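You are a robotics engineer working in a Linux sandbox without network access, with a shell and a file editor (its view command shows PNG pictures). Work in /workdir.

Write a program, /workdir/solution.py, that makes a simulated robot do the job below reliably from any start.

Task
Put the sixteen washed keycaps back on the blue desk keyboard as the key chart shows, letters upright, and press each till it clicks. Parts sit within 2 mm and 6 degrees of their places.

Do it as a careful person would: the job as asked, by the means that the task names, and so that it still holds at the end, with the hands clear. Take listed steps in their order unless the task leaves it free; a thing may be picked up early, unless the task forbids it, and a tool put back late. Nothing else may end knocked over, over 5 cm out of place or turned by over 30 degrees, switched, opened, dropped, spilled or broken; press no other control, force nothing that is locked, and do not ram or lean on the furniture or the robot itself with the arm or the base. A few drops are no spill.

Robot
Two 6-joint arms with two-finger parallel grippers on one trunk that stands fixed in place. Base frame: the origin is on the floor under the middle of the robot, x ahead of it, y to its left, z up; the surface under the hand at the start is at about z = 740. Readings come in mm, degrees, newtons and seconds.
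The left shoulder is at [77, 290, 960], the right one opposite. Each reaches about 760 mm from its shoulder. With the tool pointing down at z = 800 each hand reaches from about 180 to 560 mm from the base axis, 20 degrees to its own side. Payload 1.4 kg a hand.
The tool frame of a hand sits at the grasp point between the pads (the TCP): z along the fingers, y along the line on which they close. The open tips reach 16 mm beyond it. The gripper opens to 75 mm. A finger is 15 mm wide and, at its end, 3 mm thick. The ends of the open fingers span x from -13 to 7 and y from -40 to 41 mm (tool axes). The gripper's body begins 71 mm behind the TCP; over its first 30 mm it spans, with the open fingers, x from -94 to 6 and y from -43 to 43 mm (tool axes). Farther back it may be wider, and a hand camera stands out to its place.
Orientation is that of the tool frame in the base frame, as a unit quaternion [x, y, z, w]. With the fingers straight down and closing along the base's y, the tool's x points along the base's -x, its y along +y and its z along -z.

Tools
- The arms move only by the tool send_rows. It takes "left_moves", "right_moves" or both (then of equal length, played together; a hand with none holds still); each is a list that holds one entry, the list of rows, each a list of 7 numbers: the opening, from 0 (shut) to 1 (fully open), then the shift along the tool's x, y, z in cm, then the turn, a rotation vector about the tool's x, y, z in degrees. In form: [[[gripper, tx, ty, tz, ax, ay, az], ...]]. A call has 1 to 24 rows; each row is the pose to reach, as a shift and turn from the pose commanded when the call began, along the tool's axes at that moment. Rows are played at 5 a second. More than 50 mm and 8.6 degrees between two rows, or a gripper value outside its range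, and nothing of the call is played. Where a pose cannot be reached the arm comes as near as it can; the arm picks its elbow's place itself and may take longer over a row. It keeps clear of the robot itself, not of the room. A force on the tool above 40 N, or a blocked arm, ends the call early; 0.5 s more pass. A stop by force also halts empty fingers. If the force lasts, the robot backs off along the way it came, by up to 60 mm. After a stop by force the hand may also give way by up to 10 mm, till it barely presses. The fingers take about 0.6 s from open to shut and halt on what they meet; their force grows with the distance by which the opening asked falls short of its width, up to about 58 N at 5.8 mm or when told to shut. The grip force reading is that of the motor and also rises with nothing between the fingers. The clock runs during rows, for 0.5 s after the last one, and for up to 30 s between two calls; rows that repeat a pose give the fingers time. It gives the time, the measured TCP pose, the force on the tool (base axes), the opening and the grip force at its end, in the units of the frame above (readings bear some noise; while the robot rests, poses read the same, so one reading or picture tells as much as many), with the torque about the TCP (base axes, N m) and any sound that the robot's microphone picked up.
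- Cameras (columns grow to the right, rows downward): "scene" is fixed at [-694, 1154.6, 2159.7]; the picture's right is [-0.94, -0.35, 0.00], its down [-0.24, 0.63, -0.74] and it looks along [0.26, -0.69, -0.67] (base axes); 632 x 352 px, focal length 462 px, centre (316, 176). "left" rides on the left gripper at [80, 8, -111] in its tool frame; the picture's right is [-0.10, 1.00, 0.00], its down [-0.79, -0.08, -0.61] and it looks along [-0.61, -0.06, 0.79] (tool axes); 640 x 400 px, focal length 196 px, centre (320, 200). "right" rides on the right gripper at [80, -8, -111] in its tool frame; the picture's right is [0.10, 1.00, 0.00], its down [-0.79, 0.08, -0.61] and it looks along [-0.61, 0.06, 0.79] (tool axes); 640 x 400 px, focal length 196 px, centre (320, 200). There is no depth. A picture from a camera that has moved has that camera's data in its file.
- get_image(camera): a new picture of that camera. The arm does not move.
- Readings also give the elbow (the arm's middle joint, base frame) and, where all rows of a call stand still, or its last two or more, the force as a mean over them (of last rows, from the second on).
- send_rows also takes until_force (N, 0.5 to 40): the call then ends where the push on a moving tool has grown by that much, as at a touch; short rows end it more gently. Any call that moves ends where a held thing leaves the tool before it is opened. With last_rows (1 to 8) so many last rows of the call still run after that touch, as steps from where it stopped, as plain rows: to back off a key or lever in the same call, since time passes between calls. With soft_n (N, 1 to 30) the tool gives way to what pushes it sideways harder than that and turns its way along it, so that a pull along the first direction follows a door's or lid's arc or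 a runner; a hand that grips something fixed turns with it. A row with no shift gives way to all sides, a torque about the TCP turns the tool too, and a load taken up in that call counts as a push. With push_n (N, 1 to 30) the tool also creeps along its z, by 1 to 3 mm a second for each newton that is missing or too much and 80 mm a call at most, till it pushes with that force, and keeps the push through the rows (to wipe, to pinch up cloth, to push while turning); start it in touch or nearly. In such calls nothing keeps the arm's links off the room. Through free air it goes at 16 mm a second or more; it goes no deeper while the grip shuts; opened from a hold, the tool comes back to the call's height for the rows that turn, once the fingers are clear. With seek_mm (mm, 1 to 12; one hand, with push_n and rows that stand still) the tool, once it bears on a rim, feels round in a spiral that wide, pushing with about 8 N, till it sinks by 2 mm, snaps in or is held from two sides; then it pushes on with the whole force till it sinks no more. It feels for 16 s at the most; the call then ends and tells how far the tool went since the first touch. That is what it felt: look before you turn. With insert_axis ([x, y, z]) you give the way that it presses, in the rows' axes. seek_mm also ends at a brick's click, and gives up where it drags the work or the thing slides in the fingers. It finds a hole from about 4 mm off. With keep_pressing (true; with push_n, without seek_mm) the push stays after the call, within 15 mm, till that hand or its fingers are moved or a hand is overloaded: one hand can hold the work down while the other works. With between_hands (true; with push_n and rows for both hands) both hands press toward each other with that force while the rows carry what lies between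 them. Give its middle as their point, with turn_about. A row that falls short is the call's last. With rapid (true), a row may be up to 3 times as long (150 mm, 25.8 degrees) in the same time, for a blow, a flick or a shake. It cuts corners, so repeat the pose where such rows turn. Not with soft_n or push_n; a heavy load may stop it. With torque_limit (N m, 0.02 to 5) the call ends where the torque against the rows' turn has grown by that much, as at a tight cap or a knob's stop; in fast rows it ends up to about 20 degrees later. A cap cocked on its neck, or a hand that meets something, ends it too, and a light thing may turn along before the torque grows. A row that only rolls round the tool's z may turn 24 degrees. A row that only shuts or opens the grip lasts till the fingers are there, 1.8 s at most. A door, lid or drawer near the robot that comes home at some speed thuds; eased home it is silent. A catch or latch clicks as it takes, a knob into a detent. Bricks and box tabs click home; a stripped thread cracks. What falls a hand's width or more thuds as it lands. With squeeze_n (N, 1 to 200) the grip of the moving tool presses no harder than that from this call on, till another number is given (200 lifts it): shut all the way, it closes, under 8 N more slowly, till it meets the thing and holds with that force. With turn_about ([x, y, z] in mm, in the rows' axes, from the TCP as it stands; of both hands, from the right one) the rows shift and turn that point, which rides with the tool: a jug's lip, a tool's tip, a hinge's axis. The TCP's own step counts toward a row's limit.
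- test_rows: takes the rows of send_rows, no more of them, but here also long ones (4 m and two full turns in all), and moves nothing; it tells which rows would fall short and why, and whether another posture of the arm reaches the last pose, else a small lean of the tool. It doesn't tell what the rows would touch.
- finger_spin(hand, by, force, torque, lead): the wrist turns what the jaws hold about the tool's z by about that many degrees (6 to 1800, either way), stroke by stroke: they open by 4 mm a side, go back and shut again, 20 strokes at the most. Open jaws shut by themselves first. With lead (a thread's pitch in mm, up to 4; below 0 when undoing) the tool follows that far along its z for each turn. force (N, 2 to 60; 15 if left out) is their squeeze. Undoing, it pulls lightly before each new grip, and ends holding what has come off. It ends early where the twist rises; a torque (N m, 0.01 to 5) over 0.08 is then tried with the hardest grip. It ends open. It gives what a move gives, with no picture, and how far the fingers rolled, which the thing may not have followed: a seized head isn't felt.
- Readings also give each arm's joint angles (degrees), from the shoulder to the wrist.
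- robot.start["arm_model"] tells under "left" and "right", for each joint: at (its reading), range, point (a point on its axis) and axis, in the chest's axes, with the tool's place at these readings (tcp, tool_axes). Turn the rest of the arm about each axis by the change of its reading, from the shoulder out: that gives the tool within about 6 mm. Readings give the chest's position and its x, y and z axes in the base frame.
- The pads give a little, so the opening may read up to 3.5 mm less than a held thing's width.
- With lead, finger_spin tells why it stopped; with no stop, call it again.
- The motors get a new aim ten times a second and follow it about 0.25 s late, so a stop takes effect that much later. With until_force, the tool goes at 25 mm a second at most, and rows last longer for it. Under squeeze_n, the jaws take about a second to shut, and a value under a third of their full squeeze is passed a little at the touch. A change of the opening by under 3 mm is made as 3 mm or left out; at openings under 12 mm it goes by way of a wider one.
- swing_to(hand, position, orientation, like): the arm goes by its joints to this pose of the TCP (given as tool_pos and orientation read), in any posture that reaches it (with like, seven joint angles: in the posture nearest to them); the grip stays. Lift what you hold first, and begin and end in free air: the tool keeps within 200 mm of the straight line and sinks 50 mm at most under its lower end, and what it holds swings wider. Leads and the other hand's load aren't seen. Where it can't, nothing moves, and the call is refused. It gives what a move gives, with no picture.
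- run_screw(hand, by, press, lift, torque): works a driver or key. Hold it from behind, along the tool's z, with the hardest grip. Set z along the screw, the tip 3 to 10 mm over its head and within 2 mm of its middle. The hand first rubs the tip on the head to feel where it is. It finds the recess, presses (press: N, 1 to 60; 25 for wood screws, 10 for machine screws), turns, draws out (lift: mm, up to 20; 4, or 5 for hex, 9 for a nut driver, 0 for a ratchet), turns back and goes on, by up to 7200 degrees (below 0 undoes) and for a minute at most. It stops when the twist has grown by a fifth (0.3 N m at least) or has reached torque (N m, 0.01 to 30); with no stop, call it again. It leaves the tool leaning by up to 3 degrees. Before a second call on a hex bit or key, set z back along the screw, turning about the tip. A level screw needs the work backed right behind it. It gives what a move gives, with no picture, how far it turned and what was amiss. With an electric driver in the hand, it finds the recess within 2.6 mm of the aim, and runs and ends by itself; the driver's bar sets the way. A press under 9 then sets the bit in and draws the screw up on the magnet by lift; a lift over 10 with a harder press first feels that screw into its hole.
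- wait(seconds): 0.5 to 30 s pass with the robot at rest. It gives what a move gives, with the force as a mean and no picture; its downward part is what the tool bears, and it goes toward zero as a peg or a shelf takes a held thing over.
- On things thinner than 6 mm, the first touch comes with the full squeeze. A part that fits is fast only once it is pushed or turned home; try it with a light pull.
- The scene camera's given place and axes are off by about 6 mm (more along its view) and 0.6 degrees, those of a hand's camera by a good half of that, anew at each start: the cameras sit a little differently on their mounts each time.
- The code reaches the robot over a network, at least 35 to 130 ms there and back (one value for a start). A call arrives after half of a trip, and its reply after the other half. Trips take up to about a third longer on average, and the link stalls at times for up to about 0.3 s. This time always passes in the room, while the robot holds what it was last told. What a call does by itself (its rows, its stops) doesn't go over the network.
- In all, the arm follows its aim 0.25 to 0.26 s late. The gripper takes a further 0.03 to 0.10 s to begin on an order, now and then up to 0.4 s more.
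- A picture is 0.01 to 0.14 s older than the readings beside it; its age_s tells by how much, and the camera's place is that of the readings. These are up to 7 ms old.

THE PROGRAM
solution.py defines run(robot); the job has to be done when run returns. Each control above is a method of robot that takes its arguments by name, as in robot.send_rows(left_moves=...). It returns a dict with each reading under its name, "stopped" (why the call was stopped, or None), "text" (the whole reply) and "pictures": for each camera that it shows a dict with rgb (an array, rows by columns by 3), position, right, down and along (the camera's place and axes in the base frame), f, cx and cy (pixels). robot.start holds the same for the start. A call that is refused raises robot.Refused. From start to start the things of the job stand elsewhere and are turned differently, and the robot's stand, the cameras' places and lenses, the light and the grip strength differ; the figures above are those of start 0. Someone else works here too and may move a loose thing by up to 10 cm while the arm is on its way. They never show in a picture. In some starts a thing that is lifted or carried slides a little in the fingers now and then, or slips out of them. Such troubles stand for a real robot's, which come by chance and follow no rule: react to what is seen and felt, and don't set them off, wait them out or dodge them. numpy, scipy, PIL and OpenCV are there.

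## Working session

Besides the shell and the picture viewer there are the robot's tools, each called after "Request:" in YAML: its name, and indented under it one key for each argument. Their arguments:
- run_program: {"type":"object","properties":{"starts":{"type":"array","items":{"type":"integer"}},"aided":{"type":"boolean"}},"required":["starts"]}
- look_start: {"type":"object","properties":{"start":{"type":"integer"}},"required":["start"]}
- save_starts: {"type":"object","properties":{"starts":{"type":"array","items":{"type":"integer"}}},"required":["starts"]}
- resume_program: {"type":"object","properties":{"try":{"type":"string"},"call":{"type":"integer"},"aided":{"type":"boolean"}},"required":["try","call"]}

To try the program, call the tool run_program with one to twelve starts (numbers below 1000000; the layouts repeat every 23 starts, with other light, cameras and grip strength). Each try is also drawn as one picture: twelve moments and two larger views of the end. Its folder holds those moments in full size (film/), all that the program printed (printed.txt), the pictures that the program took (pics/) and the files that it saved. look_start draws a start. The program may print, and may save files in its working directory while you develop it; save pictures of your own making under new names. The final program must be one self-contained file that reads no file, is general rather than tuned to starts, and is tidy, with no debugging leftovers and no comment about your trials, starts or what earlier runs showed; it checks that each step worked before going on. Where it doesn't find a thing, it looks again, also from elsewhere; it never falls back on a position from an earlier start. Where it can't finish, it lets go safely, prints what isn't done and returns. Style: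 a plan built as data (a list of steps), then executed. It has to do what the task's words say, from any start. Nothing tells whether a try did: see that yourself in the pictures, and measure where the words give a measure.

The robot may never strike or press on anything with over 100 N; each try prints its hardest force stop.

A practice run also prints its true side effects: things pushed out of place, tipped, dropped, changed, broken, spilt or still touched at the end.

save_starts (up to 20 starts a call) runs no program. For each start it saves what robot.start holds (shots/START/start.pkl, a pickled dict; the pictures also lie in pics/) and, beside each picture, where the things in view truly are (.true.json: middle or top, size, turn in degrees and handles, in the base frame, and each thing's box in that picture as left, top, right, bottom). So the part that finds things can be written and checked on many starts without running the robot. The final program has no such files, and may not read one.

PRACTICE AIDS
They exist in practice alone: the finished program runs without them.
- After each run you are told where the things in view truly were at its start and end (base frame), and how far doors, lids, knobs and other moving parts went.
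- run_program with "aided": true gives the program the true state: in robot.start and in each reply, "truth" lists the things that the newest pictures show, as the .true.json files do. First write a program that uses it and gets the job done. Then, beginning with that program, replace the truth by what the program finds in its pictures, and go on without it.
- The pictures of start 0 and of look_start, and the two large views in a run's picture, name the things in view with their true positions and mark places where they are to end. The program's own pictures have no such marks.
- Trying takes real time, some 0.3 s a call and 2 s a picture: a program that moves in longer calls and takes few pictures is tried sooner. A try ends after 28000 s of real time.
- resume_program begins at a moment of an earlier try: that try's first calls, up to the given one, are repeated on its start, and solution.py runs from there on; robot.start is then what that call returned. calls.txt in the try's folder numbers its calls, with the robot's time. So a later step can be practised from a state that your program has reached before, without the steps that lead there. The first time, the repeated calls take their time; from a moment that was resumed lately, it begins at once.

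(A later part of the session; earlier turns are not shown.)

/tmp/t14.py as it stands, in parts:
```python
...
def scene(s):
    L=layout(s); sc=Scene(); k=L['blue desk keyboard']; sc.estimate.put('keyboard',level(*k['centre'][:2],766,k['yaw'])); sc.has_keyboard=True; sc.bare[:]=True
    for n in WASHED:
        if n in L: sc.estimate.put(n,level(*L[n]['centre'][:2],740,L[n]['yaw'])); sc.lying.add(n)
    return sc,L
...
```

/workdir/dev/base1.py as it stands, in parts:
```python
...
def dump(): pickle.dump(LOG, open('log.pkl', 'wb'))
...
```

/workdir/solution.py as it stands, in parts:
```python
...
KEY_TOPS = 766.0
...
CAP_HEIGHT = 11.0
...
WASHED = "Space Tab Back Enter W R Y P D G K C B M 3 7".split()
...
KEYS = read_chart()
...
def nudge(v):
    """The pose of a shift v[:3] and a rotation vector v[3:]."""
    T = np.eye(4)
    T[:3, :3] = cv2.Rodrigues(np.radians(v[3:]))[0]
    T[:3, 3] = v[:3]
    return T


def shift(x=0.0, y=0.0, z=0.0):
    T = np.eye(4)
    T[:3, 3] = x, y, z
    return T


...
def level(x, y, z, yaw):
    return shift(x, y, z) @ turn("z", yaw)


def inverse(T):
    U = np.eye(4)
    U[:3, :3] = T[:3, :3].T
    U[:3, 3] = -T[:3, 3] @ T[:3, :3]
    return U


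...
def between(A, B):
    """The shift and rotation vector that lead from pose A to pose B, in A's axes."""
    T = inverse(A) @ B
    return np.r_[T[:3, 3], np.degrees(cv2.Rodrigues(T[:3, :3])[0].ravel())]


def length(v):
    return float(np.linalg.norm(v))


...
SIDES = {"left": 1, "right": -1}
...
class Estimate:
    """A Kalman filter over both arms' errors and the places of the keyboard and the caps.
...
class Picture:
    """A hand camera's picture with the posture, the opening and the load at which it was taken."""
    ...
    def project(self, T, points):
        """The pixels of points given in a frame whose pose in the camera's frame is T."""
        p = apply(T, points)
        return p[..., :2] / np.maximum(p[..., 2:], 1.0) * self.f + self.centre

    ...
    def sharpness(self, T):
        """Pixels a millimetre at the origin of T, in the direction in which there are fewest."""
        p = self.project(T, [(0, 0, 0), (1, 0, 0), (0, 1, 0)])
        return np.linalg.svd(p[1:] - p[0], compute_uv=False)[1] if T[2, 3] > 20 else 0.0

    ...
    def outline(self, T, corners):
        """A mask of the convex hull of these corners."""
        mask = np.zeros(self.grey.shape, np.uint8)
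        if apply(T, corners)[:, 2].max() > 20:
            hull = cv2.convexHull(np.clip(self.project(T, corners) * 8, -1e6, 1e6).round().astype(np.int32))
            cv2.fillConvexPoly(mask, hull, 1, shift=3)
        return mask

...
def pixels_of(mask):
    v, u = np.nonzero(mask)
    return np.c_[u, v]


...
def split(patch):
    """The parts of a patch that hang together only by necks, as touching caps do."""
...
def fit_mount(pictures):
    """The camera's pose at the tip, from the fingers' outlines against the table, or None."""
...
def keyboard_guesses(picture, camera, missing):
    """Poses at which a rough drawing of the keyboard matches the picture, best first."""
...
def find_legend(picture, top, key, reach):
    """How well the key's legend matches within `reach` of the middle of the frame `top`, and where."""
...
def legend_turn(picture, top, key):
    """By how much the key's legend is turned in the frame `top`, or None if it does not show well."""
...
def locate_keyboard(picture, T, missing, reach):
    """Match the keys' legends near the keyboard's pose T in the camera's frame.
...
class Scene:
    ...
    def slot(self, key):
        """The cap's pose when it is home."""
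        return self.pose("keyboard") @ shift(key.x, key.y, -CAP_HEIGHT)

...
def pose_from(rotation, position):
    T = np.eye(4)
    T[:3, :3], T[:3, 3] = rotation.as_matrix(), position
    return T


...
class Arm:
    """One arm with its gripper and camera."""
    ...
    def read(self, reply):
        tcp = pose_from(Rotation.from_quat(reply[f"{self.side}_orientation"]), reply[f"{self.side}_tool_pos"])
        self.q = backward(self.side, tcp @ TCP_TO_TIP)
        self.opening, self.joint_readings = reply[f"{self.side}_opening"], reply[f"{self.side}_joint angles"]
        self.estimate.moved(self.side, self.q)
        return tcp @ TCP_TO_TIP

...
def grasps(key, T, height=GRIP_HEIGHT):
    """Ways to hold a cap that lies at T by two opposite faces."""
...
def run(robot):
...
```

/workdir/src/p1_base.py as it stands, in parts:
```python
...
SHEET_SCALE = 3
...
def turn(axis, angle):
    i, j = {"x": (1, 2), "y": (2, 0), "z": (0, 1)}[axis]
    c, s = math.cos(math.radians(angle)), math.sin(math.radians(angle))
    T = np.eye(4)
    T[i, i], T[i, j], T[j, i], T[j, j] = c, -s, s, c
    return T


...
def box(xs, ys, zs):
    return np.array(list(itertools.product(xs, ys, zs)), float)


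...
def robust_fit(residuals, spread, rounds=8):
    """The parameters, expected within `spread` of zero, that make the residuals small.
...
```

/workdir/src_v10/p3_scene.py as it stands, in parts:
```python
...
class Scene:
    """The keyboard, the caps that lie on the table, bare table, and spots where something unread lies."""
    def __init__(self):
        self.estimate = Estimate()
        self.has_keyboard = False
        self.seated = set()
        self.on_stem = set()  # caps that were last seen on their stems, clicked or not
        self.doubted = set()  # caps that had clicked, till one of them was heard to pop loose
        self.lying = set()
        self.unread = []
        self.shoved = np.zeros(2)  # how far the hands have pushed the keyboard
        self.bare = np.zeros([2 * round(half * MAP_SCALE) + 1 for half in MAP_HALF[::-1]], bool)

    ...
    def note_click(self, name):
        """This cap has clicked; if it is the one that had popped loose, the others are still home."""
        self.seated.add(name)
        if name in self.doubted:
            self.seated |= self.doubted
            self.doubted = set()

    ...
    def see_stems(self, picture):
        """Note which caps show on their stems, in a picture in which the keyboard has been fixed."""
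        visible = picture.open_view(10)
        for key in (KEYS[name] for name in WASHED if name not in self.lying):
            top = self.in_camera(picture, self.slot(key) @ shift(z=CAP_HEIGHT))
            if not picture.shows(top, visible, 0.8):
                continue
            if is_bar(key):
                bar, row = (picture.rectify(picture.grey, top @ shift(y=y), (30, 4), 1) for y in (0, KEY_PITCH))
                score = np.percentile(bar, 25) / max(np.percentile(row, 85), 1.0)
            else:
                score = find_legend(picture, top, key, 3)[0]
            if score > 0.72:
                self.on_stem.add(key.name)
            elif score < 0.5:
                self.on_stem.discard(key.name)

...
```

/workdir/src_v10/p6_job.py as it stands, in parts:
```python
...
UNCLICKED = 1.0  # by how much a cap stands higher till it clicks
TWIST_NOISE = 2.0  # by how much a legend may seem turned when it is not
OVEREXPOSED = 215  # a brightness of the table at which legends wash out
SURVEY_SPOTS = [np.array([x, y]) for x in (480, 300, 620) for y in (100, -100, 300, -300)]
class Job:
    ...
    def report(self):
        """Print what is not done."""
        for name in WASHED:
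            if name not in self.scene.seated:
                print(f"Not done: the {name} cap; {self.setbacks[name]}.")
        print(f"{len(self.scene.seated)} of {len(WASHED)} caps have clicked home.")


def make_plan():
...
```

Request:
save_starts:
  starts: [4620,4621,4622,6900,6901,6902,6903,6904,6905,6906,6907,6908,6909,6910,6911]

```text
shots/4620: start.pkl, pics/000_scene.true.json, pics/000_right.true.json, pics/000_left.true.json
shots/4621: start.pkl, pics/000_scene.true.json, pics/000_right.true.json, pics/000_left.true.json
shots/4622: start.pkl, pics/000_scene.true.json, pics/000_right.true.json, pics/000_left.true.json
shots/6900: start.pkl, pics/000_scene.true.json, pics/000_right.true.json, pics/000_left.true.json
shots/6901: start.pkl, pics/000_scene.true.json, pics/000_right.true.json, pics/000_left.true.json
shots/6902: start.pkl, pics/000_scene.true.json, pics/000_right.true.json, pics/000_left.true.json
shots/6903: start.pkl, pics/000_scene.true.json, pics/000_right.true.json, pics/000_left.true.json
shots/6904: start.pkl, pics/000_scene.true.json, pics/000_right.true.json, pics/000_left.true.json
shots/6905: start.pkl, pics/000_scene.true.json, pics/000_right.true.json, pics/000_left.true.json
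shots/6906: start.pkl, pics/000_scene.true.json, pics/000_right.true.json, pics/000_left.true.json
shots/6907: start.pkl, pics/000_scene.true.json, pics/000_right.true.json, pics/000_left.true.json
shots/6908: start.pkl, pics/000_scene.true.json, pics/000_right.true.json, pics/000_left.true.json
shots/6909: start.pkl, pics/000_scene.true.json, pics/000_right.true.json, pics/000_left.true.json
shots/6910: start.pkl, pics/000_scene.true.json, pics/000_right.true.json, pics/000_left.true.json
shots/6911: start.pkl, pics/000_scene.true.json, pics/000_right.true.json, pics/000_left.true.json
```

```bash
cd /workdir && cat > /tmp/h1.py <<'E'
import sys,glob,json,cv2,pickle,numpy as np,multiprocessing
exec(open('/workdir/solution.py').read()); cv2.setNumThreads(0)
def one(run):
    st=run.split('start')[-1]
    start=pickle.load(open(f'/workdir/shots/{st}/start.pkl','rb'))
    kb=None
    for f in glob.glob(f'/workdir/shots/{st}/pics/*.true.json'):
        J=json.load(open(f)); J=J['things'] if isinstance(J,dict) and 'things' in J else J
        for t in (J if isinstance(J,list) else J.values()):
            if isinstance(t,dict) and 'keyboard' in t.get('name',''): kb=t
    board=level(*kb['centre'][:2],KEY_TOPS,kb['yaw'])
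    class R: pass
    R.start=start
    out=[]
    for side in SIDES:
        arm=Arm(R,side,Estimate()); m0=arm.mount
        fs=sorted(glob.glob(run+f'/pics/*_{side}.png'),key=lambda f:int(f.split('/')[-1].split('_')[0]))[1:]
        def data(f):
            d=json.load(open(f[:-4]+'.json')); d['rgb']=cv2.imread(f)[...,::-1]; return d
        mount=None
        for i in (0,4,8):
            mount=fit_mount([Picture(data(f),side,None,o,m0) for f,o in zip(fs[i:i+4],(74.9,58,42,26))])
            if mount is not None: break
        if mount is None: continue
        for f in fs:
            d=json.load(open(f[:-4]+'.json'))
            tip=pose_from(Rotation.from_matrix(np.array([d['right'],d['down'],d['along']]).T),d['position'])@inverse(m0)
            if not 770<tip[2,3]<815: continue
            best=None; p=None
            for name in WASHED[1:]:
                key=KEYS[name]; slot=board@shift(key.x,key.y,-CAP_HEIGHT)
                if length((slot-tip)[:2,3])>(60 if int(st)%23==4 else 28): continue
                g=min((g for g in grasps(key,np.eye(4)) if g.side==side),key=lambda g:length(between(slot@g.hold,tip)[3:]))
                if length(between(slot@g.hold,tip)[3:])>14: continue
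                p=p or Picture(data(f),side,None,15,mount)
                top=inverse(mount)@inverse(g.hold)@shift(z=CAP_HEIGHT)
                s,o=find_legend(p,top,key,4)
                if s>0.7 and (best is None or s>best[0]): best=s,o,name,g,top
            if best:
                s,o,name,g,top=best
                out.append(dict(st=st,f=f,name=name,pitch=g.pitch,ax=round(math.degrees(math.atan2(g.hold[1,1],g.hold[0,1]))),s=s,o=o,top=top,mount=mount,side=side,sharp=p.sharpness(top),t=legend_turn(p,top@shift(*o),KEYS[name])))
    return out
runs=sorted(sum((glob.glob(f'/workdir/runs/{r}_start*') for r in ('073','074','076')),[]))
D=sum(multiprocessing.get_context('fork').Pool(4).map(one,runs),[])
pickle.dump(D,open('/tmp/held.pkl','wb'))
for name in WASHED[1:]:
    t=np.array([d['t'] for d in D if d['name']==name and d['t'] is not None and d['sharp']>0.45])
    print(name,len(t),'mean %.1f sd %.1f'%(t.mean(),t.std()),'>4:',(abs(t)>4).sum(),'max %.1f'%abs(t).max())
for d in D:
    if d['t'] is not None and abs(d['t'])>4 and d['sharp']>0.45: print(d['st'],d['f'].split('/')[-1][:4],d['name'],d['pitch'],d['ax'],'s%.2f sh%.2f t%.1f'%(d['s'],d['sharp'],d['t']),d['o'].round(1))
E
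python3 -c "
import json;J=json.load(open('/workdir/shots/4600/pics/000_scene.true.json'));print(type(J),str(J)[:300])"; time python3 /tmp/h1.py | cut -c1-120 | head -70
```

```text
<class 'dict'> {'time_s': 0.0, 'things': [{'name': 'blue desk keyboard', 'centre': [335.0, 152.0, 753.0], 'size': [298.0, 108.0, 26.0], 'yaw': -82.0, 'tilt': 0, 'foot_top_z': [740.0, 766.0], 'box': [194, 187, 248, 240]}, {'name': 'three keycap', 'centre': [349.0, -50.0, 745.0], 'size': [18.0, 18.0, 11.0], 'yaw': 2
Tab 74 mean 0.1 sd 0.5 >4: 0 max 1.3
Back 79 mean -0.1 sd 0.5 >4: 0 max 1.5
Enter 92 mean -0.3 sd 0.5 >4: 0 max 2.2
W 71 mean 0.2 sd 1.1 >4: 0 max 3.3
R 86 mean -0.5 sd 0.7 >4: 0 max 2.4
Y 83 mean -0.3 sd 0.9 >4: 0 max 3.2
P 94 mean -0.2 sd 0.9 >4: 0 max 2.9
D 82 mean 0.2 sd 1.3 >4: 1 max 4.6
G 93 mean -1.0 sd 1.5 >4: 5 max 5.6
K 80 mean -0.0 sd 0.8 >4: 0 max 2.6
C 76 mean -0.7 sd 1.3 >4: 1 max 4.1
B 81 mean 0.4 sd 1.0 >4: 1 max 4.2
M 82 mean 0.2 sd 0.9 >4: 0 max 3.6
3 69 mean 0.7 sd 1.1 >4: 0 max 3.4
7 82 mean -0.1 sd 0.7 >4: 0 max 2.0
4601 641_ C 33 180 s0.85 sh0.57 t4.1 [-0.3  0.3]
4620 380_ B 20 -90 s0.78 sh0.82 t4.2 [-0.4  0.1]
4621 371_ D 27 -90 s0.83 sh0.68 t-4.6 [1.3 0. ]
4622 255_ G 12 -90 s0.78 sh1.01 t-5.6 [ 1.3 -0.1]
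4622 257_ G 12 -90 s0.82 sh1.01 t-4.2 [ 1.4 -0.2]
6901 227_ G 20 180 s0.83 sh0.86 t-4.4 [-0.1 -1.2]
6906 347_ G 27 180 s0.87 sh0.73 t-5.5 [-0.2  0.9]
6906 349_ G 27 180 s0.88 sh0.73 t-4.5 [-0.2  0.9]
real	0m59.172s
user	1m42.601s
sys	0m5.463s
```

```bash
cd /workdir && sed -n '/^def robust_fit/,/^def /p' src/p1_base.py; grep -n 'legend' src/p1_base.py | cut -c1-200; cat > /tmp/h2.py <<'E'
import sys,json,cv2,pickle,numpy as np,multiprocessing
exec(open('/workdir/solution.py').read()); cv2.setNumThreads(0)
D=[d for d in pickle.load(open('/tmp/held.pkl','rb')) if d['sharp']>0.45 and d['t'] is not None]
def pic(d):
    j=json.load(open(d['f'][:-4]+'.json')); j['rgb']=cv2.imread(d['f'])[...,::-1]
    return Picture(j,d['side'],None,15,d['mount'])
def fit(p,top,key,blur,margin,logv,freeblur=False,shear=False):
    h,w=key.legend.shape; half=np.array([w,h])/2/SHEET_SCALE+margin
    px=pixels_of(p.outline(top,box((-half[0],half[0]),(-half[1],half[1]),(0,))))
    vals=p.grey[px[:,1],px[:,0]].astype(float)
    vals=np.log(vals+8) if logv else vals/vals.mean()
    v,u=np.nonzero(key.legend>0.1); wt=key.legend[v,u]
    pts=np.c_[u-(w-1)/2,(h-1)/2-v,0*u]/SHEET_SCALE
    c=(px-px.mean(0))/5
    def res(x):
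        uv=p.project(top@shift(x[0],x[1])@turn('z',x[2]),pts*(1+x[4],1+x[5],1) if shear else pts)
        b=blur*np.exp(x[3]) if freeblur else blur
        ink=np.exp(-((px[:,None]-uv)**2).sum(2)/(2*b*b))@wt; ink/=ink.max()
        sh=np.c_[np.ones(len(px)),c]
        A=np.c_[sh,ink] if logv else np.c_[sh,sh*ink[:,None]]
        return (vals-A@np.linalg.lstsq(A,vals,rcond=None)[0])/0.04
    x,cost=robust_fit(res,[1,1,15,0.3,0.05,0.05][:6 if shear else 4])
    return x[2],cost
V={'b.7':(.7,0,0),'free':(.8,0,0,True),'freelog':(.8,0,1,True),'free-.7':(.8,-.7,0,True),'free+sc':(.8,0,0,True,True),'free-.7sc':(.8,-.7,0,True,True)}
def one(d):
    p=pic(d); return [d['t']]+[fit(p,d['top']@shift(*d['o']),KEYS[d['name']],*v)[0] for v in V.values()]
if __name__=='__main__':
    D=[d for d in D if d['name'] in 'GCDB3WM']
    R=np.array(multiprocessing.get_context('fork').Pool(4).map(one,D)); N=np.array([d['name'] for d in D])
    print('old',*V)
    for n in 'GCDB3WM': r=R[N==n]; print(n,' | '.join('%5.1f %4.1f %4.1f'%x for x in zip(r.mean(0),r.std(0),abs(r).max(0))))
E
time OMP_NUM_THREADS=1 OPENBLAS_NUM_THREADS=1 python3 /tmp/h2.py
```

```text
def robust_fit(residuals, spread, rounds=8):
    """The parameters, expected within `spread` of zero, that make the residuals small.

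    The residuals are in units of their noise; large ones count less. Also gives their mean cost.
    """
    spread = np.asarray(spread, float)
    x = np.zeros(len(spread))
    for _ in range(rounds):
        r, J = jacobian(residuals, x, 0.03)
        weighted = J.T / (1 + (r / 2) ** 2)
        step = np.linalg.solve(weighted @ J + np.diag(spread ** -2), weighted @ r + x / spread ** 2)
        x -= step / max(1.0, np.abs(step[:3]).max() / 8)
        if np.abs(step).max() < 0.03:
            break
    return x, float(np.log1p((residuals(x) / 2) ** 2).mean())


# ---------------------------------------------------------------- the arms' kinematics

SIDES = {"left": 1, "right": -1}
DOWN = turn("y", 180)
TCP_TO_TIP = shift(2, 0, 16)
WRIST_TO_TIP = shift(44, 0, 166.3) @ TCP_TO_TIP
SHOULDER = {side: np.array([60.0, 300.0 * sign, 960.0]) for side, sign in SIDES.items()}
SHOULDER_OFFSET, UPPER_ARM, FOREARM, WRIST = 20.0, 264.0, math.hypot(245, 60), 74.0
STRAIGHT_ELBOW = math.degrees(math.atan2(60, 245))
JOINT_LOW = np.array([-148, -88, STRAIGHT_ELBOW, -88, 2, -118])
JOINT_HIGH = np.array([173, 118, 175, 88, 178, 118])

# The boxes of the trunk, and the balls (x, y, z, radius) in the tip's frame that the arm keeps out of them.
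TRUNK = [(shift(0, 0, 826), (160, 450, 33)), *((shift(*place[:2], 900), (58, 45, 120)) for place in SHOULDER.values())]
HAND_BALLS = np.array([(x, sign * y, z, radius) for sign in (1, -1) for x, y, z, radius in (
    (-8, 8, -8, 19), (-4, 29, -71, 14), (-46, 16, -66, 24), (-79, 20, -87, 27), (84, 2, -138, 17), (-43, 0, -199, 35))])


def link_angles(q):
8:middle of the fingers' ends. A cap's frame lies in its open base, x along the legend and z up.
43:# All legends as they lie on the keyboard: a one-bit PNG of SHEET_SCALE pixels a millimetre.
49:Key = namedtuple("Key", "name x y half colour legend")
53:    """Each key's place on the keyboard, half length, colour and legend."""
68:            legend = None if name == "Space" else cv2.getRectSubPix(sheet, size, centre)
69:            keys[name] = Key(name, x, y, half, colour, legend)
79:    return key.legend is None
old b.7 free freelog free-.7 free+sc free-.7sc
G  -1.0  1.5  5.6 |  -0.6  3.3 13.6 |  -0.9  2.2  5.7 |  -0.7  2.8  8.1 |  -1.1  2.2  6.6 |  -1.3  2.4  7.9 |  -1.5  2.4  8.0
C  -0.7  1.3  4.1 |   0.6  3.8 10.2 |  -0.4  2.8 11.0 |  -0.0  2.5  6.0 |  -0.7  2.7 11.5 |   0.2  2.8  6.2 |  -0.2  2.6  6.1
D   0.2  1.3  4.6 |   0.9  4.6 18.5 |   0.4  2.2  8.2 |   0.7  2.3  7.3 |   0.4  2.0  8.7 |   0.5  2.2  8.8 |   0.3  2.1  9.4
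B   0.4  1.0  4.2 |   0.5  1.7  4.4 |   0.2  1.4  4.5 |   0.1  1.6  5.2 |   0.2  1.3  4.5 |   0.5  1.4  4.8 |   0.5  1.3  4.8
3   0.7  1.1  3.4 |   0.7  3.5 10.3 |   0.1  2.4  5.7 |   0.2  2.2  5.2 |   0.2  2.4  6.1 |   0.4  2.8  7.7 |   0.5  2.8  7.6
W   0.2  1.1  3.3 |   0.1  2.5  6.6 |   0.0  1.6  4.0 |  -0.0  1.5  3.2 |   0.0  1.6  3.7 |   0.1  1.6  3.8 |   0.0  1.6  3.7
M   0.2  0.9  3.6 |   0.1  1.6  5.3 |   0.1  1.4  3.8 |   0.2  1.3  4.2 |   0.1  1.3  4.0 |   0.1  1.2  3.3 |   0.1  1.2  3.4
real	3m44.126s
user	6m55.132s
sys	0m0.628s
```

```bash
cd /workdir && cp -r src src_v11 && python3 - <<'E'
def edit(p,a,b):
    s=open(p).read(); assert s.count(a)==1,(p,a); open(p,'w').write(s.replace(a,b))
edit('src/p6_job.py','TWIST_NOISE = 2.0  # by how much a legend may seem turned when it is not\n','TWIST_NOISE = 3.5  # by how much a legend may seem turned when it is not\nMOST_TWIST = 6.0\n')
edit('src/p3_scene.py','''        self.lying = set()
        self.unread = []
''','''        self.twists = {name: [] for name in WASHED}  # how each cap's legend has seemed turned since it clicked
        self.lying = set()
        self.unread = []
''')
edit('src/p3_scene.py','''        self.seated.add(name)
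        if name in self.doubted:''','''        self.seated.add(name)
        self.twists[name] = []
        if name in self.doubted:''')
edit('src/p3_scene.py','''                score = find_legend(picture, top, key, 3)[0]
''','''                score, offset = find_legend(picture, top, key, 3)
                if key.name in self.seated and (twist := legend_turn(picture, top @ shift(*offset), key)):
                    self.twists[key.name].append(twist)
''')
edit('src/p3_scene.py','"""Note which caps show on their stems, in a picture in which the keyboard has been fixed."""','"""Note which caps show on their stems and how straight, in a picture in which the keyboard has been fixed."""')
edit('src/p6_job.py','''                print(f"Not done: the {name} cap; {self.setbacks[name]}.")
''','''                print(f"Not done: the {name} cap; {self.setbacks[name]}.")
            elif (twist := abs(np.median(self.scene.twists[name] or [0]))) > MOST_TWIST:
                print(f"Not done: the {name} cap has clicked, but seems turned by {twist:.0f} degrees.")
''')
E
python3 dev/build.py final && diff final_v11.py solution.py; cat > /tmp/h3.py <<'E'
import sys,glob,json,cv2,pickle,numpy as np,multiprocessing
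exec(open('/workdir/solution.py').read()); cv2.setNumThreads(0)
M={(d['st'],d['side']):d['mount'] for d in pickle.load(open('/tmp/held.pkl','rb'))}
def one(run):
    st=run.split('start')[-1]; out=[]
    for f in sorted(glob.glob(run+'/pics/*.png'),key=lambda f:int(f.split('/')[-1].split('_')[0]))[-2:]:
        side='left' if 'left' in f else 'right'
        if (st,side) not in M: continue
        d=json.load(open(f[:-4]+'.json')); d['rgb']=cv2.imread(f)[...,::-1]
        cam=pose_from(Rotation.from_matrix(np.array([d['right'],d['down'],d['along']]).T),d['position'])
        p=Picture(d,side,None,75,M[st,side])
        for T in keyboard_guesses(p,cam,set()):
            T=inverse(cam)@T; r=locate_keyboard(p,T,set(),12)
            if r and len(r[0])>=10:
                x,_=robust_fit(lambda x:(p.project(T@nudge(x),r[0])-r[1]).ravel()/.25,[20]*3+[5]*3); T=T@nudge(x)
                sc=Scene(); sc.camera=lambda p:np.eye(4); sc.pose=lambda n:T; sc.seated=set(WASHED); sc.see_stems(p)
                out+=[(st,n,t) for n,v in sc.twists.items() for t in v]; break
    return out
R=sum(multiprocessing.get_context('fork').Pool(4).map(one,sorted(glob.glob('/workdir/runs/07[346]_*'))),[])
t=np.array([r[2] for r in R]); print(len(t),t.std().round(2),[(a,b,round(float(c),1)) for a,b,c in R if abs(c)>3.2])
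E
OMP_NUM_THREADS=1 python3 /tmp/h3.py
```

```text
2144 lines
815a816
>         self.twists = {name: [] for name in WASHED}  # how each cap's legend has seemed turned since it clicked
860a862
>         self.twists[name] = []
896c898
<         """Note which caps show on their stems, in a picture in which the keyboard has been fixed."""
---
>         """Note which caps show on their stems and how straight, in a picture in which the keyboard has been fixed."""
906c908,910
<                 score = find_legend(picture, top, key, 3)[0]
---
>                 score, offset = find_legend(picture, top, key, 3)
>                 if key.name in self.seated and (twist := legend_turn(picture, top @ shift(*offset), key)):
>                     self.twists[key.name].append(twist)
1626c1630,1631
< TWIST_NOISE = 2.0  # by how much a legend may seem turned when it is not
---
> TWIST_NOISE = 3.5  # by how much a legend may seem turned when it is not
> MOST_TWIST = 6.0
2099a2105,2106
>             elif (twist := abs(np.median(self.scene.twists[name] or [0]))) > MOST_TWIST:
>                 print(f"Not done: the {name} cap has clicked, but seems turned by {twist:.0f} degrees.")
183 0.72 []
```

Request:
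run_program:
  starts: [6912,6913,6914,6915,6916,6917,6918,6919,6920,6921,6922]

```text
start 6912: the program ran to its end; ended at 1517 s after 679 calls; force stops 0; side effects: none; picture: runs/079_start6912/film.png
truly, at the start (base frame, mm): blue desk keyboard middle [422.0, -50.0, 753.0], turned -90.0 degrees; three keycap middle [306.0, -244.0, 745.0], turned -151.0 degrees; seven keycap middle [263.0, 127.0, 745.0], turned 122.0 degrees; back keycap middle [559.0, -205.0, 745.0], turned -68.0 degrees; tab keycap middle [389.0, -249.0, 745.0], turned -69.0 degrees; letter w keycap middle [341.0, -346.0, 745.0], turned -136.0 degrees; letter r keycap middle [272.0, 176.0, 745.0], turned -128.0 degrees; letter y keycap middle [305.0, 122.0, 745.0], turned 162.0 degrees; letter p keycap middle [270.0, -78.0, 745.0], turned 166.0 degrees; letter d keycap middle [480.0, 227.0, 745.0], turned 145.0 degrees; letter g keycap middle [432.0, -257.0, 745.0], turned 55.0 degrees; letter k keycap middle [476.0, -263.0, 745.0], turned 146.0 degrees; enter keycap middle [517.0, -77.0, 745.0], turned 168.0 degrees; letter c keycap middle [314.0, -50.0, 745.0], turned 133.0 degrees; letter b keycap middle [245.0, -30.0, 745.0], turned -3.0 degrees; letter m keycap middle [611.0, 128.0, 745.0], turned -29.0 degrees
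truly, at the end (base frame, mm): blue desk keyboard middle [422.0, -50.0, 753.0], turned -90.0 degrees; three keycap middle [460.0, 26.0, 761.0], turned -90.0 degrees; seven keycap middle [460.0, -50.0, 761.0], turned -90.0 degrees; back keycap middle [460.0, -174.0, 761.0], turned -90.0 degrees; tab keycap middle [441.0, 78.0, 761.0], turned -90.0 degrees; letter w keycap middle [441.0, 35.0, 761.0], turned -90.0 degrees; letter r keycap middle [441.0, -3.0, 761.0], turned -90.0 degrees; letter y keycap middle [441.0, -41.0, 761.0], turned -90.0 degrees; letter p keycap middle [441.0, -117.0, 761.0], turned -90.0 degrees; letter d keycap middle [422.0, 12.0, 761.0], turned -90.0 degrees; letter g keycap middle [422.0, -26.0, 761.0], turned -90.0 degrees; letter k keycap middle [422.0, -84.0, 761.0], turned -90.0 degrees; enter keycap middle [422.0, -172.0, 761.0], turned -90.0 degrees; letter c keycap middle [403.0, 2.0, 761.0], turned -90.0 degrees; letter b keycap middle [403.0, -36.0, 761.0], turned -88.0 degrees; letter m keycap middle [403.0, -74.0, 761.0], turned -90.0 degrees
16 of 16 caps have clicked home.

start 6913: the program ran to its end; ended at 1762 s after 752 calls; force stops 0; side effects: none; picture: runs/079_start6913/film.png
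truly, at the start (base frame, mm): blue desk keyboard middle [356.0, 92.0, 753.0], turned -91.0 degrees; three keycap middle [552.0, 159.0, 745.0], turned -51.0 degrees; seven keycap middle [454.0, 318.0, 745.0], turned 121.0 degrees; back keycap middle [259.0, -204.0, 745.0], turned 130.0 degrees; tab keycap middle [433.0, -167.0, 745.0], turned -63.0 degrees; letter w keycap middle [476.0, -100.0, 745.0], turned 86.0 degrees; letter r keycap middle [592.0, 396.0, 745.0], turned -49.0 degrees; letter y keycap middle [605.0, 353.0, 745.0], turned -111.0 degrees; letter p keycap middle [649.0, 106.0, 745.0], turned -47.0 degrees; letter d keycap middle [504.0, 143.0, 745.0], turned 99.0 degrees; letter g keycap middle [538.0, 72.0, 745.0], turned 46.0 degrees; letter k keycap middle [615.0, 22.0, 745.0], turned -116.0 degrees; enter keycap middle [502.0, 272.0, 745.0], turned -175.0 degrees; letter c keycap middle [436.0, -106.0, 745.0], turned 139.0 degrees; letter b keycap middle [452.0, -36.0, 745.0], turned 34.0 degrees; letter m keycap middle [456.0, 67.0, 745.0], turned 121.0 degrees
truly, at the end (base frame, mm): blue desk keyboard middle [354.0, 92.0, 753.0], turned -91.0 degrees; three keycap middle [394.0, 168.0, 761.0], turned -91.0 degrees; seven keycap middle [392.0, 91.0, 761.0], turned -91.0 degrees; back keycap middle [389.0, -32.0, 761.0], turned -92.0 degrees; tab keycap middle [376.0, 220.0, 761.0], turned -92.0 degrees; letter w keycap middle [375.0, 178.0, 761.0], turned -91.0 degrees; letter r keycap middle [374.0, 139.0, 761.0], turned -92.0 degrees; letter y keycap middle [373.0, 101.0, 761.0], turned -92.0 degrees; letter p keycap middle [371.0, 25.0, 761.0], turned -90.0 degrees; letter d keycap middle [355.0, 154.0, 761.0], turned -92.0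 degrees; letter g keycap middle [354.0, 116.0, 761.0], turned -92.0 degrees; letter k keycap middle [353.0, 59.0, 761.0], turned -92.0 degrees; enter keycap middle [351.0, -29.0, 761.0], turned -92.0 degrees; letter c keycap middle [336.0, 145.0, 761.0], turned -91.0 degrees; letter b keycap middle [335.0, 107.0, 761.0], turned -91.0 degrees; letter m keycap middle [334.0, 69.0, 761.0], turned -92.0 degrees
16 of 16 caps have clicked home.

start 6914: the program ran to its end; ended at 1504 s after 684 calls; force stops 0; side effects: none; picture: runs/079_start6914/film.png
truly, at the start (base frame, mm): blue desk keyboard middle [423.0, 103.0, 753.0], turned -88.0 degrees; three keycap middle [633.0, -156.0, 745.0], turned 72.0 degrees; seven keycap middle [306.0, 37.0, 745.0], turned -34.0 degrees; back keycap middle [549.0, -71.0, 745.0], turned 87.0 degrees; tab keycap middle [218.0, 6.0, 745.0], turned -109.0 degrees; letter w keycap middle [593.0, 163.0, 745.0], turned -49.0 degrees; letter r keycap middle [480.0, 381.0, 745.0], turned 4.0 degrees; letter y keycap middle [523.0, 333.0, 745.0], turned 34.0 degrees; letter p keycap middle [353.0, -180.0, 745.0], turned 52.0 degrees; letter d keycap middle [572.0, 204.0, 745.0], turned 163.0 degrees; letter g keycap middle [409.0, -189.0, 745.0], turned -151.0 degrees; letter k keycap middle [556.0, -1.0, 745.0], turned -169.0 degrees; enter keycap middle [246.0, 371.0, 745.0], turned -112.0 degrees; letter c keycap middle [427.0, 294.0, 745.0], turned 113.0 degrees; letter b keycap middle [304.0, 149.0, 745.0], turned 65.0 degrees; letter m keycap middle [303.0, 353.0, 745.0], turned 105.0 degrees
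truly, at the end (base frame, mm): blue desk keyboard middle [423.0, 103.0, 753.0], turned -88.0 degrees; three keycap middle [459.0, 180.0, 761.0], turned -89.0 degrees; seven keycap middle [461.0, 104.0, 761.0], turned -88.0 degrees; back keycap middle [465.0, -20.0, 761.0], turned -89.0 degrees; tab keycap middle [438.0, 232.0, 761.0], turned -88.0 degrees; letter w keycap middle [440.0, 189.0, 761.0], turned -88.0 degrees; letter r keycap middle [441.0, 151.0, 761.0], turned -88.0 degrees; letter y keycap middle [442.0, 113.0, 761.0], turned -88.0 degrees; letter p keycap middle [444.0, 37.0, 761.0], turned -88.0 degrees; letter d keycap middle [421.0, 165.0, 761.0], turned -89.0 degrees; letter g keycap middle [422.0, 127.0, 761.0], turned -89.0 degrees; letter k keycap middle [424.0, 69.0, 761.0], turned -88.0 degrees; enter keycap middle [426.0, -19.0, 761.0], turned -88.0 degrees; letter c keycap middle [402.0, 155.0, 761.0], turned -88.0 degrees; letter b keycap middle [404.0, 117.0, 761.0], turned -88.0 degrees; letter m keycap middle [405.0, 78.0, 761.0], turned -90.0 degrees
16 of 16 caps have clicked home.

start 6915: the program ran to its end; ended at 1924 s after 874 calls; force stops 0; side effects: none; picture: runs/079_start6915/film.png
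truly, at the start (base frame, mm): blue desk keyboard middle [424.0, 30.0, 753.0], turned -91.0 degrees; three keycap middle [411.0, -251.0, 745.0], turned 78.0 degrees; seven keycap middle [585.0, 268.0, 745.0], turned -36.0 degrees; back keycap middle [538.0, 143.0, 745.0], turned 131.0 degrees; tab keycap middle [536.0, 263.0, 745.0], turned -95.0 degrees; letter w keycap middle [313.0, 71.0, 745.0], turned -115.0 degrees; letter r keycap middle [210.0, 97.0, 745.0], turned -6.0 degrees; letter y keycap middle [450.0, 244.0, 745.0], turned -79.0 degrees; letter p keycap middle [479.0, -177.0, 745.0], turned -165.0 degrees; letter d keycap middle [622.0, 140.0, 745.0], turned 142.0 degrees; letter g keycap middle [625.0, -152.0, 745.0], turned 6.0 degrees; letter k keycap middle [307.0, -101.0, 745.0], turned 4.0 degrees; enter keycap middle [308.0, 254.0, 745.0], turned -161.0 degrees; letter c keycap middle [336.0, 12.0, 745.0], turned -23.0 degrees; letter b keycap middle [535.0, -271.0, 745.0], turned -29.0 degrees; letter m keycap middle [282.0, 145.0, 745.0], turned -136.0 degrees
truly, at the end (base frame, mm): blue desk keyboard middle [423.0, 30.0, 753.0], turned -91.0 degrees; three keycap middle [463.0, 105.0, 761.0], turned -92.0 degrees; seven keycap middle [461.0, 29.0, 761.0], turned -92.0 degrees; back keycap middle [458.0, -95.0, 761.0], turned -92.0 degrees; tab keycap middle [445.0, 158.0, 761.0], turned -91.0 degrees; letter w keycap middle [444.0, 115.0, 761.0], turned -92.0 degrees; letter r keycap middle [443.0, 77.0, 761.0], turned -92.0 degrees; letter y keycap middle [442.0, 39.0, 761.0], turned -91.0 degrees; letter p keycap middle [441.0, -38.0, 761.0], turned -92.0 degrees; letter d keycap middle [425.0, 91.0, 761.0], turned -92.0 degrees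; letter g keycap middle [424.0, 53.0, 761.0], turned -91.0 degrees; letter k keycap middle [422.0, -4.0, 761.0], turned -92.0 degrees; enter keycap middle [420.0, -92.0, 761.0], turned -92.0 degrees; letter c keycap middle [405.0, 82.0, 761.0], turned -91.0 degrees; letter b keycap middle [405.0, 44.0, 761.0], turned -93.0 degrees; letter m keycap middle [404.0, 6.0, 761.0], turned -91.0 degrees
16 of 16 caps have clicked home.

start 6916: the program ran to its end; ended at 2679 s after 1218 calls; force stops 1, the hardest at 40 N; side effects: none; picture: runs/079_start6916/film.png
truly, at the start (base frame, mm): blue desk keyboard middle [522.0, -115.0, 753.0], turned -89.0 degrees; three keycap middle [415.0, -284.0, 745.0], turned -28.0 degrees; seven keycap middle [676.0, -12.0, 745.0], turned -49.0 degrees; back keycap middle [429.0, 20.0, 745.0], turned -31.0 degrees; tab keycap middle [391.0, -131.0, 745.0], turned -160.0 degrees; letter w keycap middle [632.0, -44.0, 745.0], turned -122.0 degrees; letter r keycap middle [670.0, -63.0, 745.0], turned -88.0 degrees; letter y keycap middle [272.0, -31.0, 745.0], turned -54.0 degrees; letter p keycap middle [454.0, -405.0, 745.0], turned -20.0 degrees; letter d keycap middle [419.0, -58.0, 745.0], turned -140.0 degrees; letter g keycap middle [294.0, -292.0, 745.0], turned 13.0 degrees; letter k keycap middle [618.0, -301.0, 745.0], turned -28.0 degrees; enter keycap middle [545.0, 194.0, 745.0], turned -6.0 degrees; letter c keycap middle [295.0, 37.0, 745.0], turned 67.0 degrees; letter b keycap middle [651.0, -340.0, 745.0], turned 64.0 degrees; letter m keycap middle [454.0, 122.0, 745.0], turned 85.0 degrees
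truly, at the end (base frame, mm): blue desk keyboard middle [520.0, -115.0, 753.0], turned -89.0 degrees; three keycap middle [557.0, -38.0, 761.0], turned -89.0 degrees; seven keycap middle [558.0, -115.0, 761.0], turned -87.0 degrees; tab keycap middle [537.0, 14.0, 761.0], turned -89.0 degrees; letter w keycap middle [537.0, -29.0, 761.0], turned -88.0 degrees; letter r keycap middle [538.0, -67.0, 761.0], turned -87.0 degrees; letter y keycap middle [539.0, -105.0, 761.0], turned -89.0 degrees; letter p keycap middle [540.0, -182.0, 761.0], turned -90.0 degrees; letter d keycap middle [519.0, -53.0, 761.0], turned -89.0 degrees; letter g keycap middle [520.0, -91.0, 761.0], turned -90.0 degrees; letter k keycap middle [521.0, -149.0, 761.0], turned -89.0 degrees; letter c keycap middle [500.0, -63.0, 761.0], turned -89.0 degrees; letter b keycap middle [501.0, -101.0, 761.0], turned -88.0 degrees; letter m keycap middle [501.0, -139.0, 761.0], turned -90.0 degrees; space bar middle [482.0, -104.0, 761.0], turned -89.0 degrees; green lithium cell middle [508.0, 360.0, 754.0], turned 180.0 degrees
16 of 16 caps have clicked home.

start 6917: the program ran to its end; ended at 1239 s after 577 calls; force stops 0; side effects: none; picture: runs/079_start6917/film.png
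truly, at the start (base frame, mm): blue desk keyboard middle [419.0, 31.0, 753.0], turned -89.0 degrees; three keycap middle [594.0, -262.0, 745.0], turned -77.0 degrees; seven keycap middle [542.0, 50.0, 745.0], turned -84.0 degrees; back keycap middle [201.0, -45.0, 745.0], turned -163.0 degrees; tab keycap middle [413.0, 254.0, 745.0], turned 69.0 degrees; letter w keycap middle [558.0, -69.0, 745.0], turned 121.0 degrees; letter r keycap middle [319.0, 42.0, 745.0], turned 25.0 degrees; letter y keycap middle [279.0, 333.0, 745.0], turned 141.0 degrees; letter p keycap middle [267.0, 18.0, 745.0], turned 138.0 degrees; letter d keycap middle [564.0, 100.0, 745.0], turned -90.0 degrees; letter g keycap middle [536.0, 5.0, 745.0], turned -156.0 degrees; letter k keycap middle [424.0, -153.0, 745.0], turned -114.0 degrees; enter keycap middle [521.0, -156.0, 745.0], turned -99.0 degrees; letter c keycap middle [204.0, 108.0, 745.0], turned 12.0 degrees; letter b keycap middle [505.0, -88.0, 745.0], turned -45.0 degrees; letter m keycap middle [560.0, 156.0, 745.0], turned 147.0 degrees
truly, at the end (base frame, mm): blue desk keyboard middle [419.0, 31.0, 753.0], turned -89.0 degrees; three keycap middle [455.0, 108.0, 761.0], turned -89.0 degrees; seven keycap middle [457.0, 32.0, 761.0], turned -89.0 degrees; back keycap middle [459.0, -92.0, 761.0], turned -89.0 degrees; tab keycap middle [435.0, 160.0, 761.0], turned -89.0 degrees; letter w keycap middle [436.0, 117.0, 761.0], turned -89.0 degrees; letter r keycap middle [437.0, 79.0, 761.0], turned -89.0 degrees; letter y keycap middle [437.0, 41.0, 761.0], turned -88.0 degrees; letter p keycap middle [439.0, -35.0, 761.0], turned -89.0 degrees; letter d keycap middle [418.0, 93.0, 761.0], turned -89.0 degrees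; letter g keycap middle [418.0, 55.0, 761.0], turned -89.0 degrees; letter k keycap middle [419.0, -2.0, 761.0], turned -89.0 degrees; enter keycap middle [421.0, -90.0, 761.0], turned -89.0 degrees; letter c keycap middle [399.0, 83.0, 761.0], turned -89.0 degrees; letter b keycap middle [399.0, 45.0, 761.0], turned -89.0 degrees; letter m keycap middle [400.0, 7.0, 761.0], turned -89.0 degrees
16 of 16 caps have clicked home.

start 6918: the program ran to its end; ended at 1507 s after 665 calls; force stops 0; side effects: none; picture: runs/079_start6918/film.png
truly, at the start (base frame, mm): blue desk keyboard middle [388.0, 78.0, 753.0], turned -90.0 degrees; three keycap middle [409.0, -196.0, 745.0], turned 127.0 degrees; seven keycap middle [555.0, -83.0, 745.0], turned 175.0 degrees; back keycap middle [613.0, 53.0, 745.0], turned 85.0 degrees; tab keycap middle [251.0, -273.0, 745.0], turned -72.0 degrees; letter w keycap middle [482.0, -4.0, 745.0], turned -165.0 degrees; letter r keycap middle [406.0, 321.0, 745.0], turned 129.0 degrees; letter y keycap middle [535.0, -34.0, 745.0], turned -94.0 degrees; letter p keycap middle [300.0, -175.0, 745.0], turned -129.0 degrees; letter d keycap middle [596.0, 267.0, 745.0], turned 19.0 degrees; letter g keycap middle [428.0, -288.0, 745.0], turned -155.0 degrees; letter k keycap middle [279.0, 167.0, 745.0], turned -114.0 degrees; enter keycap middle [230.0, 153.0, 745.0], turned -4.0 degrees; letter c keycap middle [619.0, 172.0, 745.0], turned -132.0 degrees; letter b keycap middle [259.0, -3.0, 745.0], turned -113.0 degrees; letter m keycap middle [280.0, 279.0, 745.0], turned -158.0 degrees
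truly, at the end (base frame, mm): blue desk keyboard middle [387.0, 78.0, 753.0], turned -90.0 degrees; three keycap middle [425.0, 154.0, 761.0], turned -90.0 degrees; seven keycap middle [425.0, 78.0, 761.0], turned -90.0 degrees; back keycap middle [425.0, -46.0, 761.0], turned -90.0 degrees; tab keycap middle [406.0, 207.0, 761.0], turned -90.0 degrees; letter w keycap middle [406.0, 164.0, 761.0], turned -91.0 degrees; letter r keycap middle [406.0, 126.0, 761.0], turned -90.0 degrees; letter y keycap middle [406.0, 87.0, 761.0], turned -89.0 degrees; letter p keycap middle [406.0, 11.0, 761.0], turned -90.0 degrees; letter d keycap middle [387.0, 140.0, 761.0], turned -90.0 degrees; letter g keycap middle [387.0, 102.0, 761.0], turned -90.0 degrees; letter k keycap middle [387.0, 45.0, 761.0], turned -90.0 degrees; enter keycap middle [387.0, -44.0, 761.0], turned -90.0 degrees; letter c keycap middle [368.0, 130.0, 761.0], turned -90.0 degrees; letter b keycap middle [368.0, 92.0, 761.0], turned -90.0 degrees; letter m keycap middle [368.0, 54.0, 761.0], turned -90.0 degrees
16 of 16 caps have clicked home.

start 6919: the program ran to its end; ended at 1372 s after 616 calls; force stops 0; side effects: none; picture: runs/079_start6919/film.png
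truly, at the start (base frame, mm): blue desk keyboard middle [436.0, 99.0, 753.0], turned -89.0 degrees; three keycap middle [332.0, -37.0, 745.0], turned -176.0 degrees; seven keycap middle [491.0, 284.0, 745.0], turned -61.0 degrees; back keycap middle [350.0, 157.0, 745.0], turned -72.0 degrees; tab keycap middle [540.0, 167.0, 745.0], turned -111.0 degrees; letter w keycap middle [541.0, -30.0, 745.0], turned 152.0 degrees; letter r keycap middle [369.0, 355.0, 745.0], turned 53.0 degrees; letter y keycap middle [307.0, 158.0, 745.0], turned 3.0 degrees; letter p keycap middle [568.0, -209.0, 745.0], turned 35.0 degrees; letter d keycap middle [528.0, 33.0, 745.0], turned 100.0 degrees; letter g keycap middle [273.0, 53.0, 745.0], turned -178.0 degrees; letter k keycap middle [335.0, -132.0, 745.0], turned 141.0 degrees; enter keycap middle [317.0, 257.0, 745.0], turned -167.0 degrees; letter c keycap middle [389.0, 279.0, 745.0], turned -115.0 degrees; letter b keycap middle [593.0, 31.0, 745.0], turned 54.0 degrees; letter m keycap middle [264.0, 137.0, 745.0], turned 79.0 degrees
truly, at the end (base frame, mm): blue desk keyboard middle [436.0, 99.0, 753.0], turned -89.0 degrees; three keycap middle [473.0, 176.0, 761.0], turned -90.0 degrees; seven keycap middle [474.0, 99.0, 761.0], turned -89.0 degrees; back keycap middle [475.0, -24.0, 761.0], turned -89.0 degrees; tab keycap middle [453.0, 228.0, 761.0], turned -90.0 degrees; letter w keycap middle [454.0, 185.0, 761.0], turned -90.0 degrees; letter r keycap middle [454.0, 147.0, 761.0], turned -90.0 degrees; letter y keycap middle [455.0, 109.0, 761.0], turned -89.0 degrees; letter p keycap middle [455.0, 32.0, 761.0], turned -90.0 degrees; letter d keycap middle [435.0, 161.0, 761.0], turned -89.0 degrees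; letter g keycap middle [435.0, 123.0, 761.0], turned -89.0 degrees; letter k keycap middle [436.0, 66.0, 761.0], turned -90.0 degrees; enter keycap middle [437.0, -23.0, 761.0], turned -90.0 degrees; letter c keycap middle [416.0, 151.0, 761.0], turned -90.0 degrees; letter b keycap middle [416.0, 113.0, 761.0], turned -90.0 degrees; letter m keycap middle [417.0, 75.0, 761.0], turned -90.0 degrees
16 of 16 caps have clicked home.

start 6920: the program ran to its end; ended at 1481 s after 663 calls; force stops 0; side effects: none; picture: runs/079_start6920/film.png
truly, at the start (base frame, mm): blue desk keyboard middle [440.0, -24.0, 753.0], turned -92.0 degrees; three keycap middle [434.0, -210.0, 745.0], turned -63.0 degrees; seven keycap middle [267.0, 93.0, 745.0], turned 14.0 degrees; back keycap middle [546.0, -145.0, 745.0], turned -139.0 degrees; tab keycap middle [548.0, 31.0, 745.0], turned 130.0 degrees; letter w keycap middle [317.0, -240.0, 745.0], turned 2.0 degrees; letter r keycap middle [209.0, 115.0, 745.0], turned 12.0 degrees; letter y keycap middle [205.0, 37.0, 745.0], turned -94.0 degrees; letter p keycap middle [271.0, -105.0, 745.0], turned 176.0 degrees; letter d keycap middle [523.0, 251.0, 745.0], turned -11.0 degrees; letter g keycap middle [344.0, -173.0, 745.0], turned -58.0 degrees; letter k keycap middle [342.0, -12.0, 745.0], turned 138.0 degrees; enter keycap middle [579.0, -69.0, 745.0], turned -33.0 degrees; letter c keycap middle [569.0, -21.0, 745.0], turned 126.0 degrees; letter b keycap middle [588.0, -290.0, 745.0], turned -144.0 degrees; letter m keycap middle [524.0, -23.0, 745.0], turned -12.0 degrees
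truly, at the end (base frame, mm): blue desk keyboard middle [440.0, -24.0, 753.0], turned -92.0 degrees; three keycap middle [480.0, 51.0, 761.0], turned -91.0 degrees; seven keycap middle [478.0, -25.0, 761.0], turned -92.0 degrees; back keycap middle [474.0, -149.0, 761.0], turned -91.0 degrees; tab keycap middle [463.0, 104.0, 761.0], turned -92.0 degrees; letter w keycap middle [461.0, 61.0, 761.0], turned -91.0 degrees; letter r keycap middle [460.0, 23.0, 761.0], turned -92.0 degrees; letter y keycap middle [459.0, -15.0, 761.0], turned -92.0 degrees; letter p keycap middle [457.0, -91.0, 761.0], turned -92.0 degrees; letter d keycap middle [442.0, 38.0, 761.0], turned -92.0 degrees; letter g keycap middle [440.0, 0.0, 761.0], turned -91.0 degrees; letter k keycap middle [439.0, -57.0, 761.0], turned -91.0 degrees; enter keycap middle [436.0, -145.0, 761.0], turned -92.0 degrees; letter c keycap middle [422.0, 29.0, 761.0], turned -91.0 degrees; letter b keycap middle [421.0, -9.0, 761.0], turned -92.0 degrees; letter m keycap middle [420.0, -47.0, 761.0], turned -91.0 degrees
16 of 16 caps have clicked home.

start 6921: the program ran to its end; ended at 1414 s after 645 calls; force stops 0; side effects: none; picture: runs/079_start6921/film.png
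truly, at the start (base frame, mm): blue desk keyboard middle [304.0, 34.0, 753.0], turned -103.0 degrees; three keycap middle [416.0, -197.0, 745.0], turned 142.0 degrees; seven keycap middle [476.0, 117.0, 745.0], turned -103.0 degrees; back keycap middle [353.0, -396.0, 745.0], turned -150.0 degrees; tab keycap middle [517.0, -379.0, 745.0], turned -53.0 degrees; letter w keycap middle [547.0, -302.0, 745.0], turned 116.0 degrees; letter r keycap middle [376.0, -185.0, 745.0], turned 36.0 degrees; letter y keycap middle [633.0, -93.0, 745.0], turned 112.0 degrees; letter p keycap middle [249.0, -361.0, 745.0], turned -77.0 degrees; letter d keycap middle [567.0, -121.0, 745.0], turned 176.0 degrees; letter g keycap middle [437.0, -341.0, 745.0], turned 99.0 degrees; letter k keycap middle [586.0, -170.0, 745.0], turned 147.0 degrees; enter keycap middle [344.0, -235.0, 745.0], turned -5.0 degrees; letter c keycap middle [516.0, -8.0, 745.0], turned 2.0 degrees; letter b keycap middle [447.0, -260.0, 745.0], turned -13.0 degrees; letter m keycap middle [497.0, 51.0, 745.0], turned 64.0 degrees
truly, at the end (base frame, mm): blue desk keyboard middle [303.0, 34.0, 753.0], turned -103.0 degrees; three keycap middle [358.0, 100.0, 761.0], turned -103.0 degrees; seven keycap middle [341.0, 25.0, 761.0], turned -103.0 degrees; back keycap middle [313.0, -95.0, 761.0], turned -103.0 degrees; tab keycap middle [351.0, 155.0, 761.0], turned -103.0 degrees; letter w keycap middle [341.0, 113.0, 761.0], turned -103.0 degrees; letter r keycap middle [333.0, 76.0, 761.0], turned -103.0 degrees; letter y keycap middle [324.0, 39.0, 761.0], turned -103.0 degrees; letter p keycap middle [307.0, -35.0, 761.0], turned -103.0 degrees; letter d keycap middle [317.0, 94.0, 761.0],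 turned -101.0 degrees; letter g keycap middle [309.0, 57.0, 761.0], turned -103.0 degrees; letter k keycap middle [296.0, 2.0, 761.0], turned -104.0 degrees; enter keycap middle [276.0, -84.0, 761.0], turned -103.0 degrees; letter c keycap middle [297.0, 89.0, 761.0], turned -103.0 degrees; letter b keycap middle [288.0, 52.0, 761.0], turned -103.0 degrees; letter m keycap middle [280.0, 15.0, 761.0], turned -103.0 degrees
16 of 16 caps have clicked home.

start 6922: the program ran to its end; ended at 1493 s after 699 calls; force stops 0; side effects: none; picture: runs/079_start6922/film.png
truly, at the start (base frame, mm): blue desk keyboard middle [430.0, 8.0, 753.0], turned -90.0 degrees; three keycap middle [303.0, 25.0, 745.0], turned 30.0 degrees; seven keycap middle [543.0, 267.0, 745.0], turned -124.0 degrees; back keycap middle [314.0, -207.0, 745.0], turned -119.0 degrees; tab keycap middle [614.0, 85.0, 745.0], turned -24.0 degrees; letter w keycap middle [402.0, -268.0, 745.0], turned 174.0 degrees; letter r keycap middle [416.0, 221.0, 745.0], turned -94.0 degrees; letter y keycap middle [526.0, -4.0, 745.0], turned 48.0 degrees; letter p keycap middle [187.0, -206.0, 745.0], turned -171.0 degrees; letter d keycap middle [365.0, 239.0, 745.0], turned -26.0 degrees; letter g keycap middle [473.0, -250.0, 745.0], turned -178.0 degrees; letter k keycap middle [573.0, -149.0, 745.0], turned -6.0 degrees; enter keycap middle [609.0, -45.0, 745.0], turned -101.0 degrees; letter c keycap middle [624.0, -106.0, 745.0], turned -26.0 degrees; letter b keycap middle [330.0, -24.0, 745.0], turned -122.0 degrees; letter m keycap middle [497.0, 222.0, 745.0], turned 134.0 degrees
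truly, at the end (base frame, mm): blue desk keyboard middle [428.0, 8.0, 753.0], turned -90.0 degrees; three keycap middle [466.0, 84.0, 761.0], turned -90.0 degrees; seven keycap middle [466.0, 8.0, 761.0], turned -90.0 degrees; back keycap middle [466.0, -116.0, 761.0], turned -90.0 degrees; tab keycap middle [447.0, 137.0, 761.0], turned -90.0 degrees; letter w keycap middle [447.0, 94.0, 761.0], turned -90.0 degrees; letter r keycap middle [447.0, 56.0, 761.0], turned -90.0 degrees; letter y keycap middle [447.0, 18.0, 761.0], turned -90.0 degrees; letter p keycap middle [447.0, -59.0, 761.0], turned -90.0 degrees; letter d keycap middle [428.0, 70.0, 761.0], turned -90.0 degrees; letter g keycap middle [428.0, 32.0, 761.0], turned -90.0 degrees; letter k keycap middle [428.0, -25.0, 761.0], turned -90.0 degrees; enter keycap middle [428.0, -113.0, 761.0], turned -90.0 degrees; letter c keycap middle [409.0, 61.0, 761.0], turned -89.0 degrees; letter b keycap middle [409.0, 22.0, 761.0], turned -90.0 degrees; letter m keycap middle [409.0, -16.0, 761.0], turned -90.0 degrees
16 of 16 caps have clicked home.
```

```bash
cd /workdir && cp solution.py final_v12.py && cp -r src src_v12 && python3 dev/endview.py 079
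```

```text
(no output)
```

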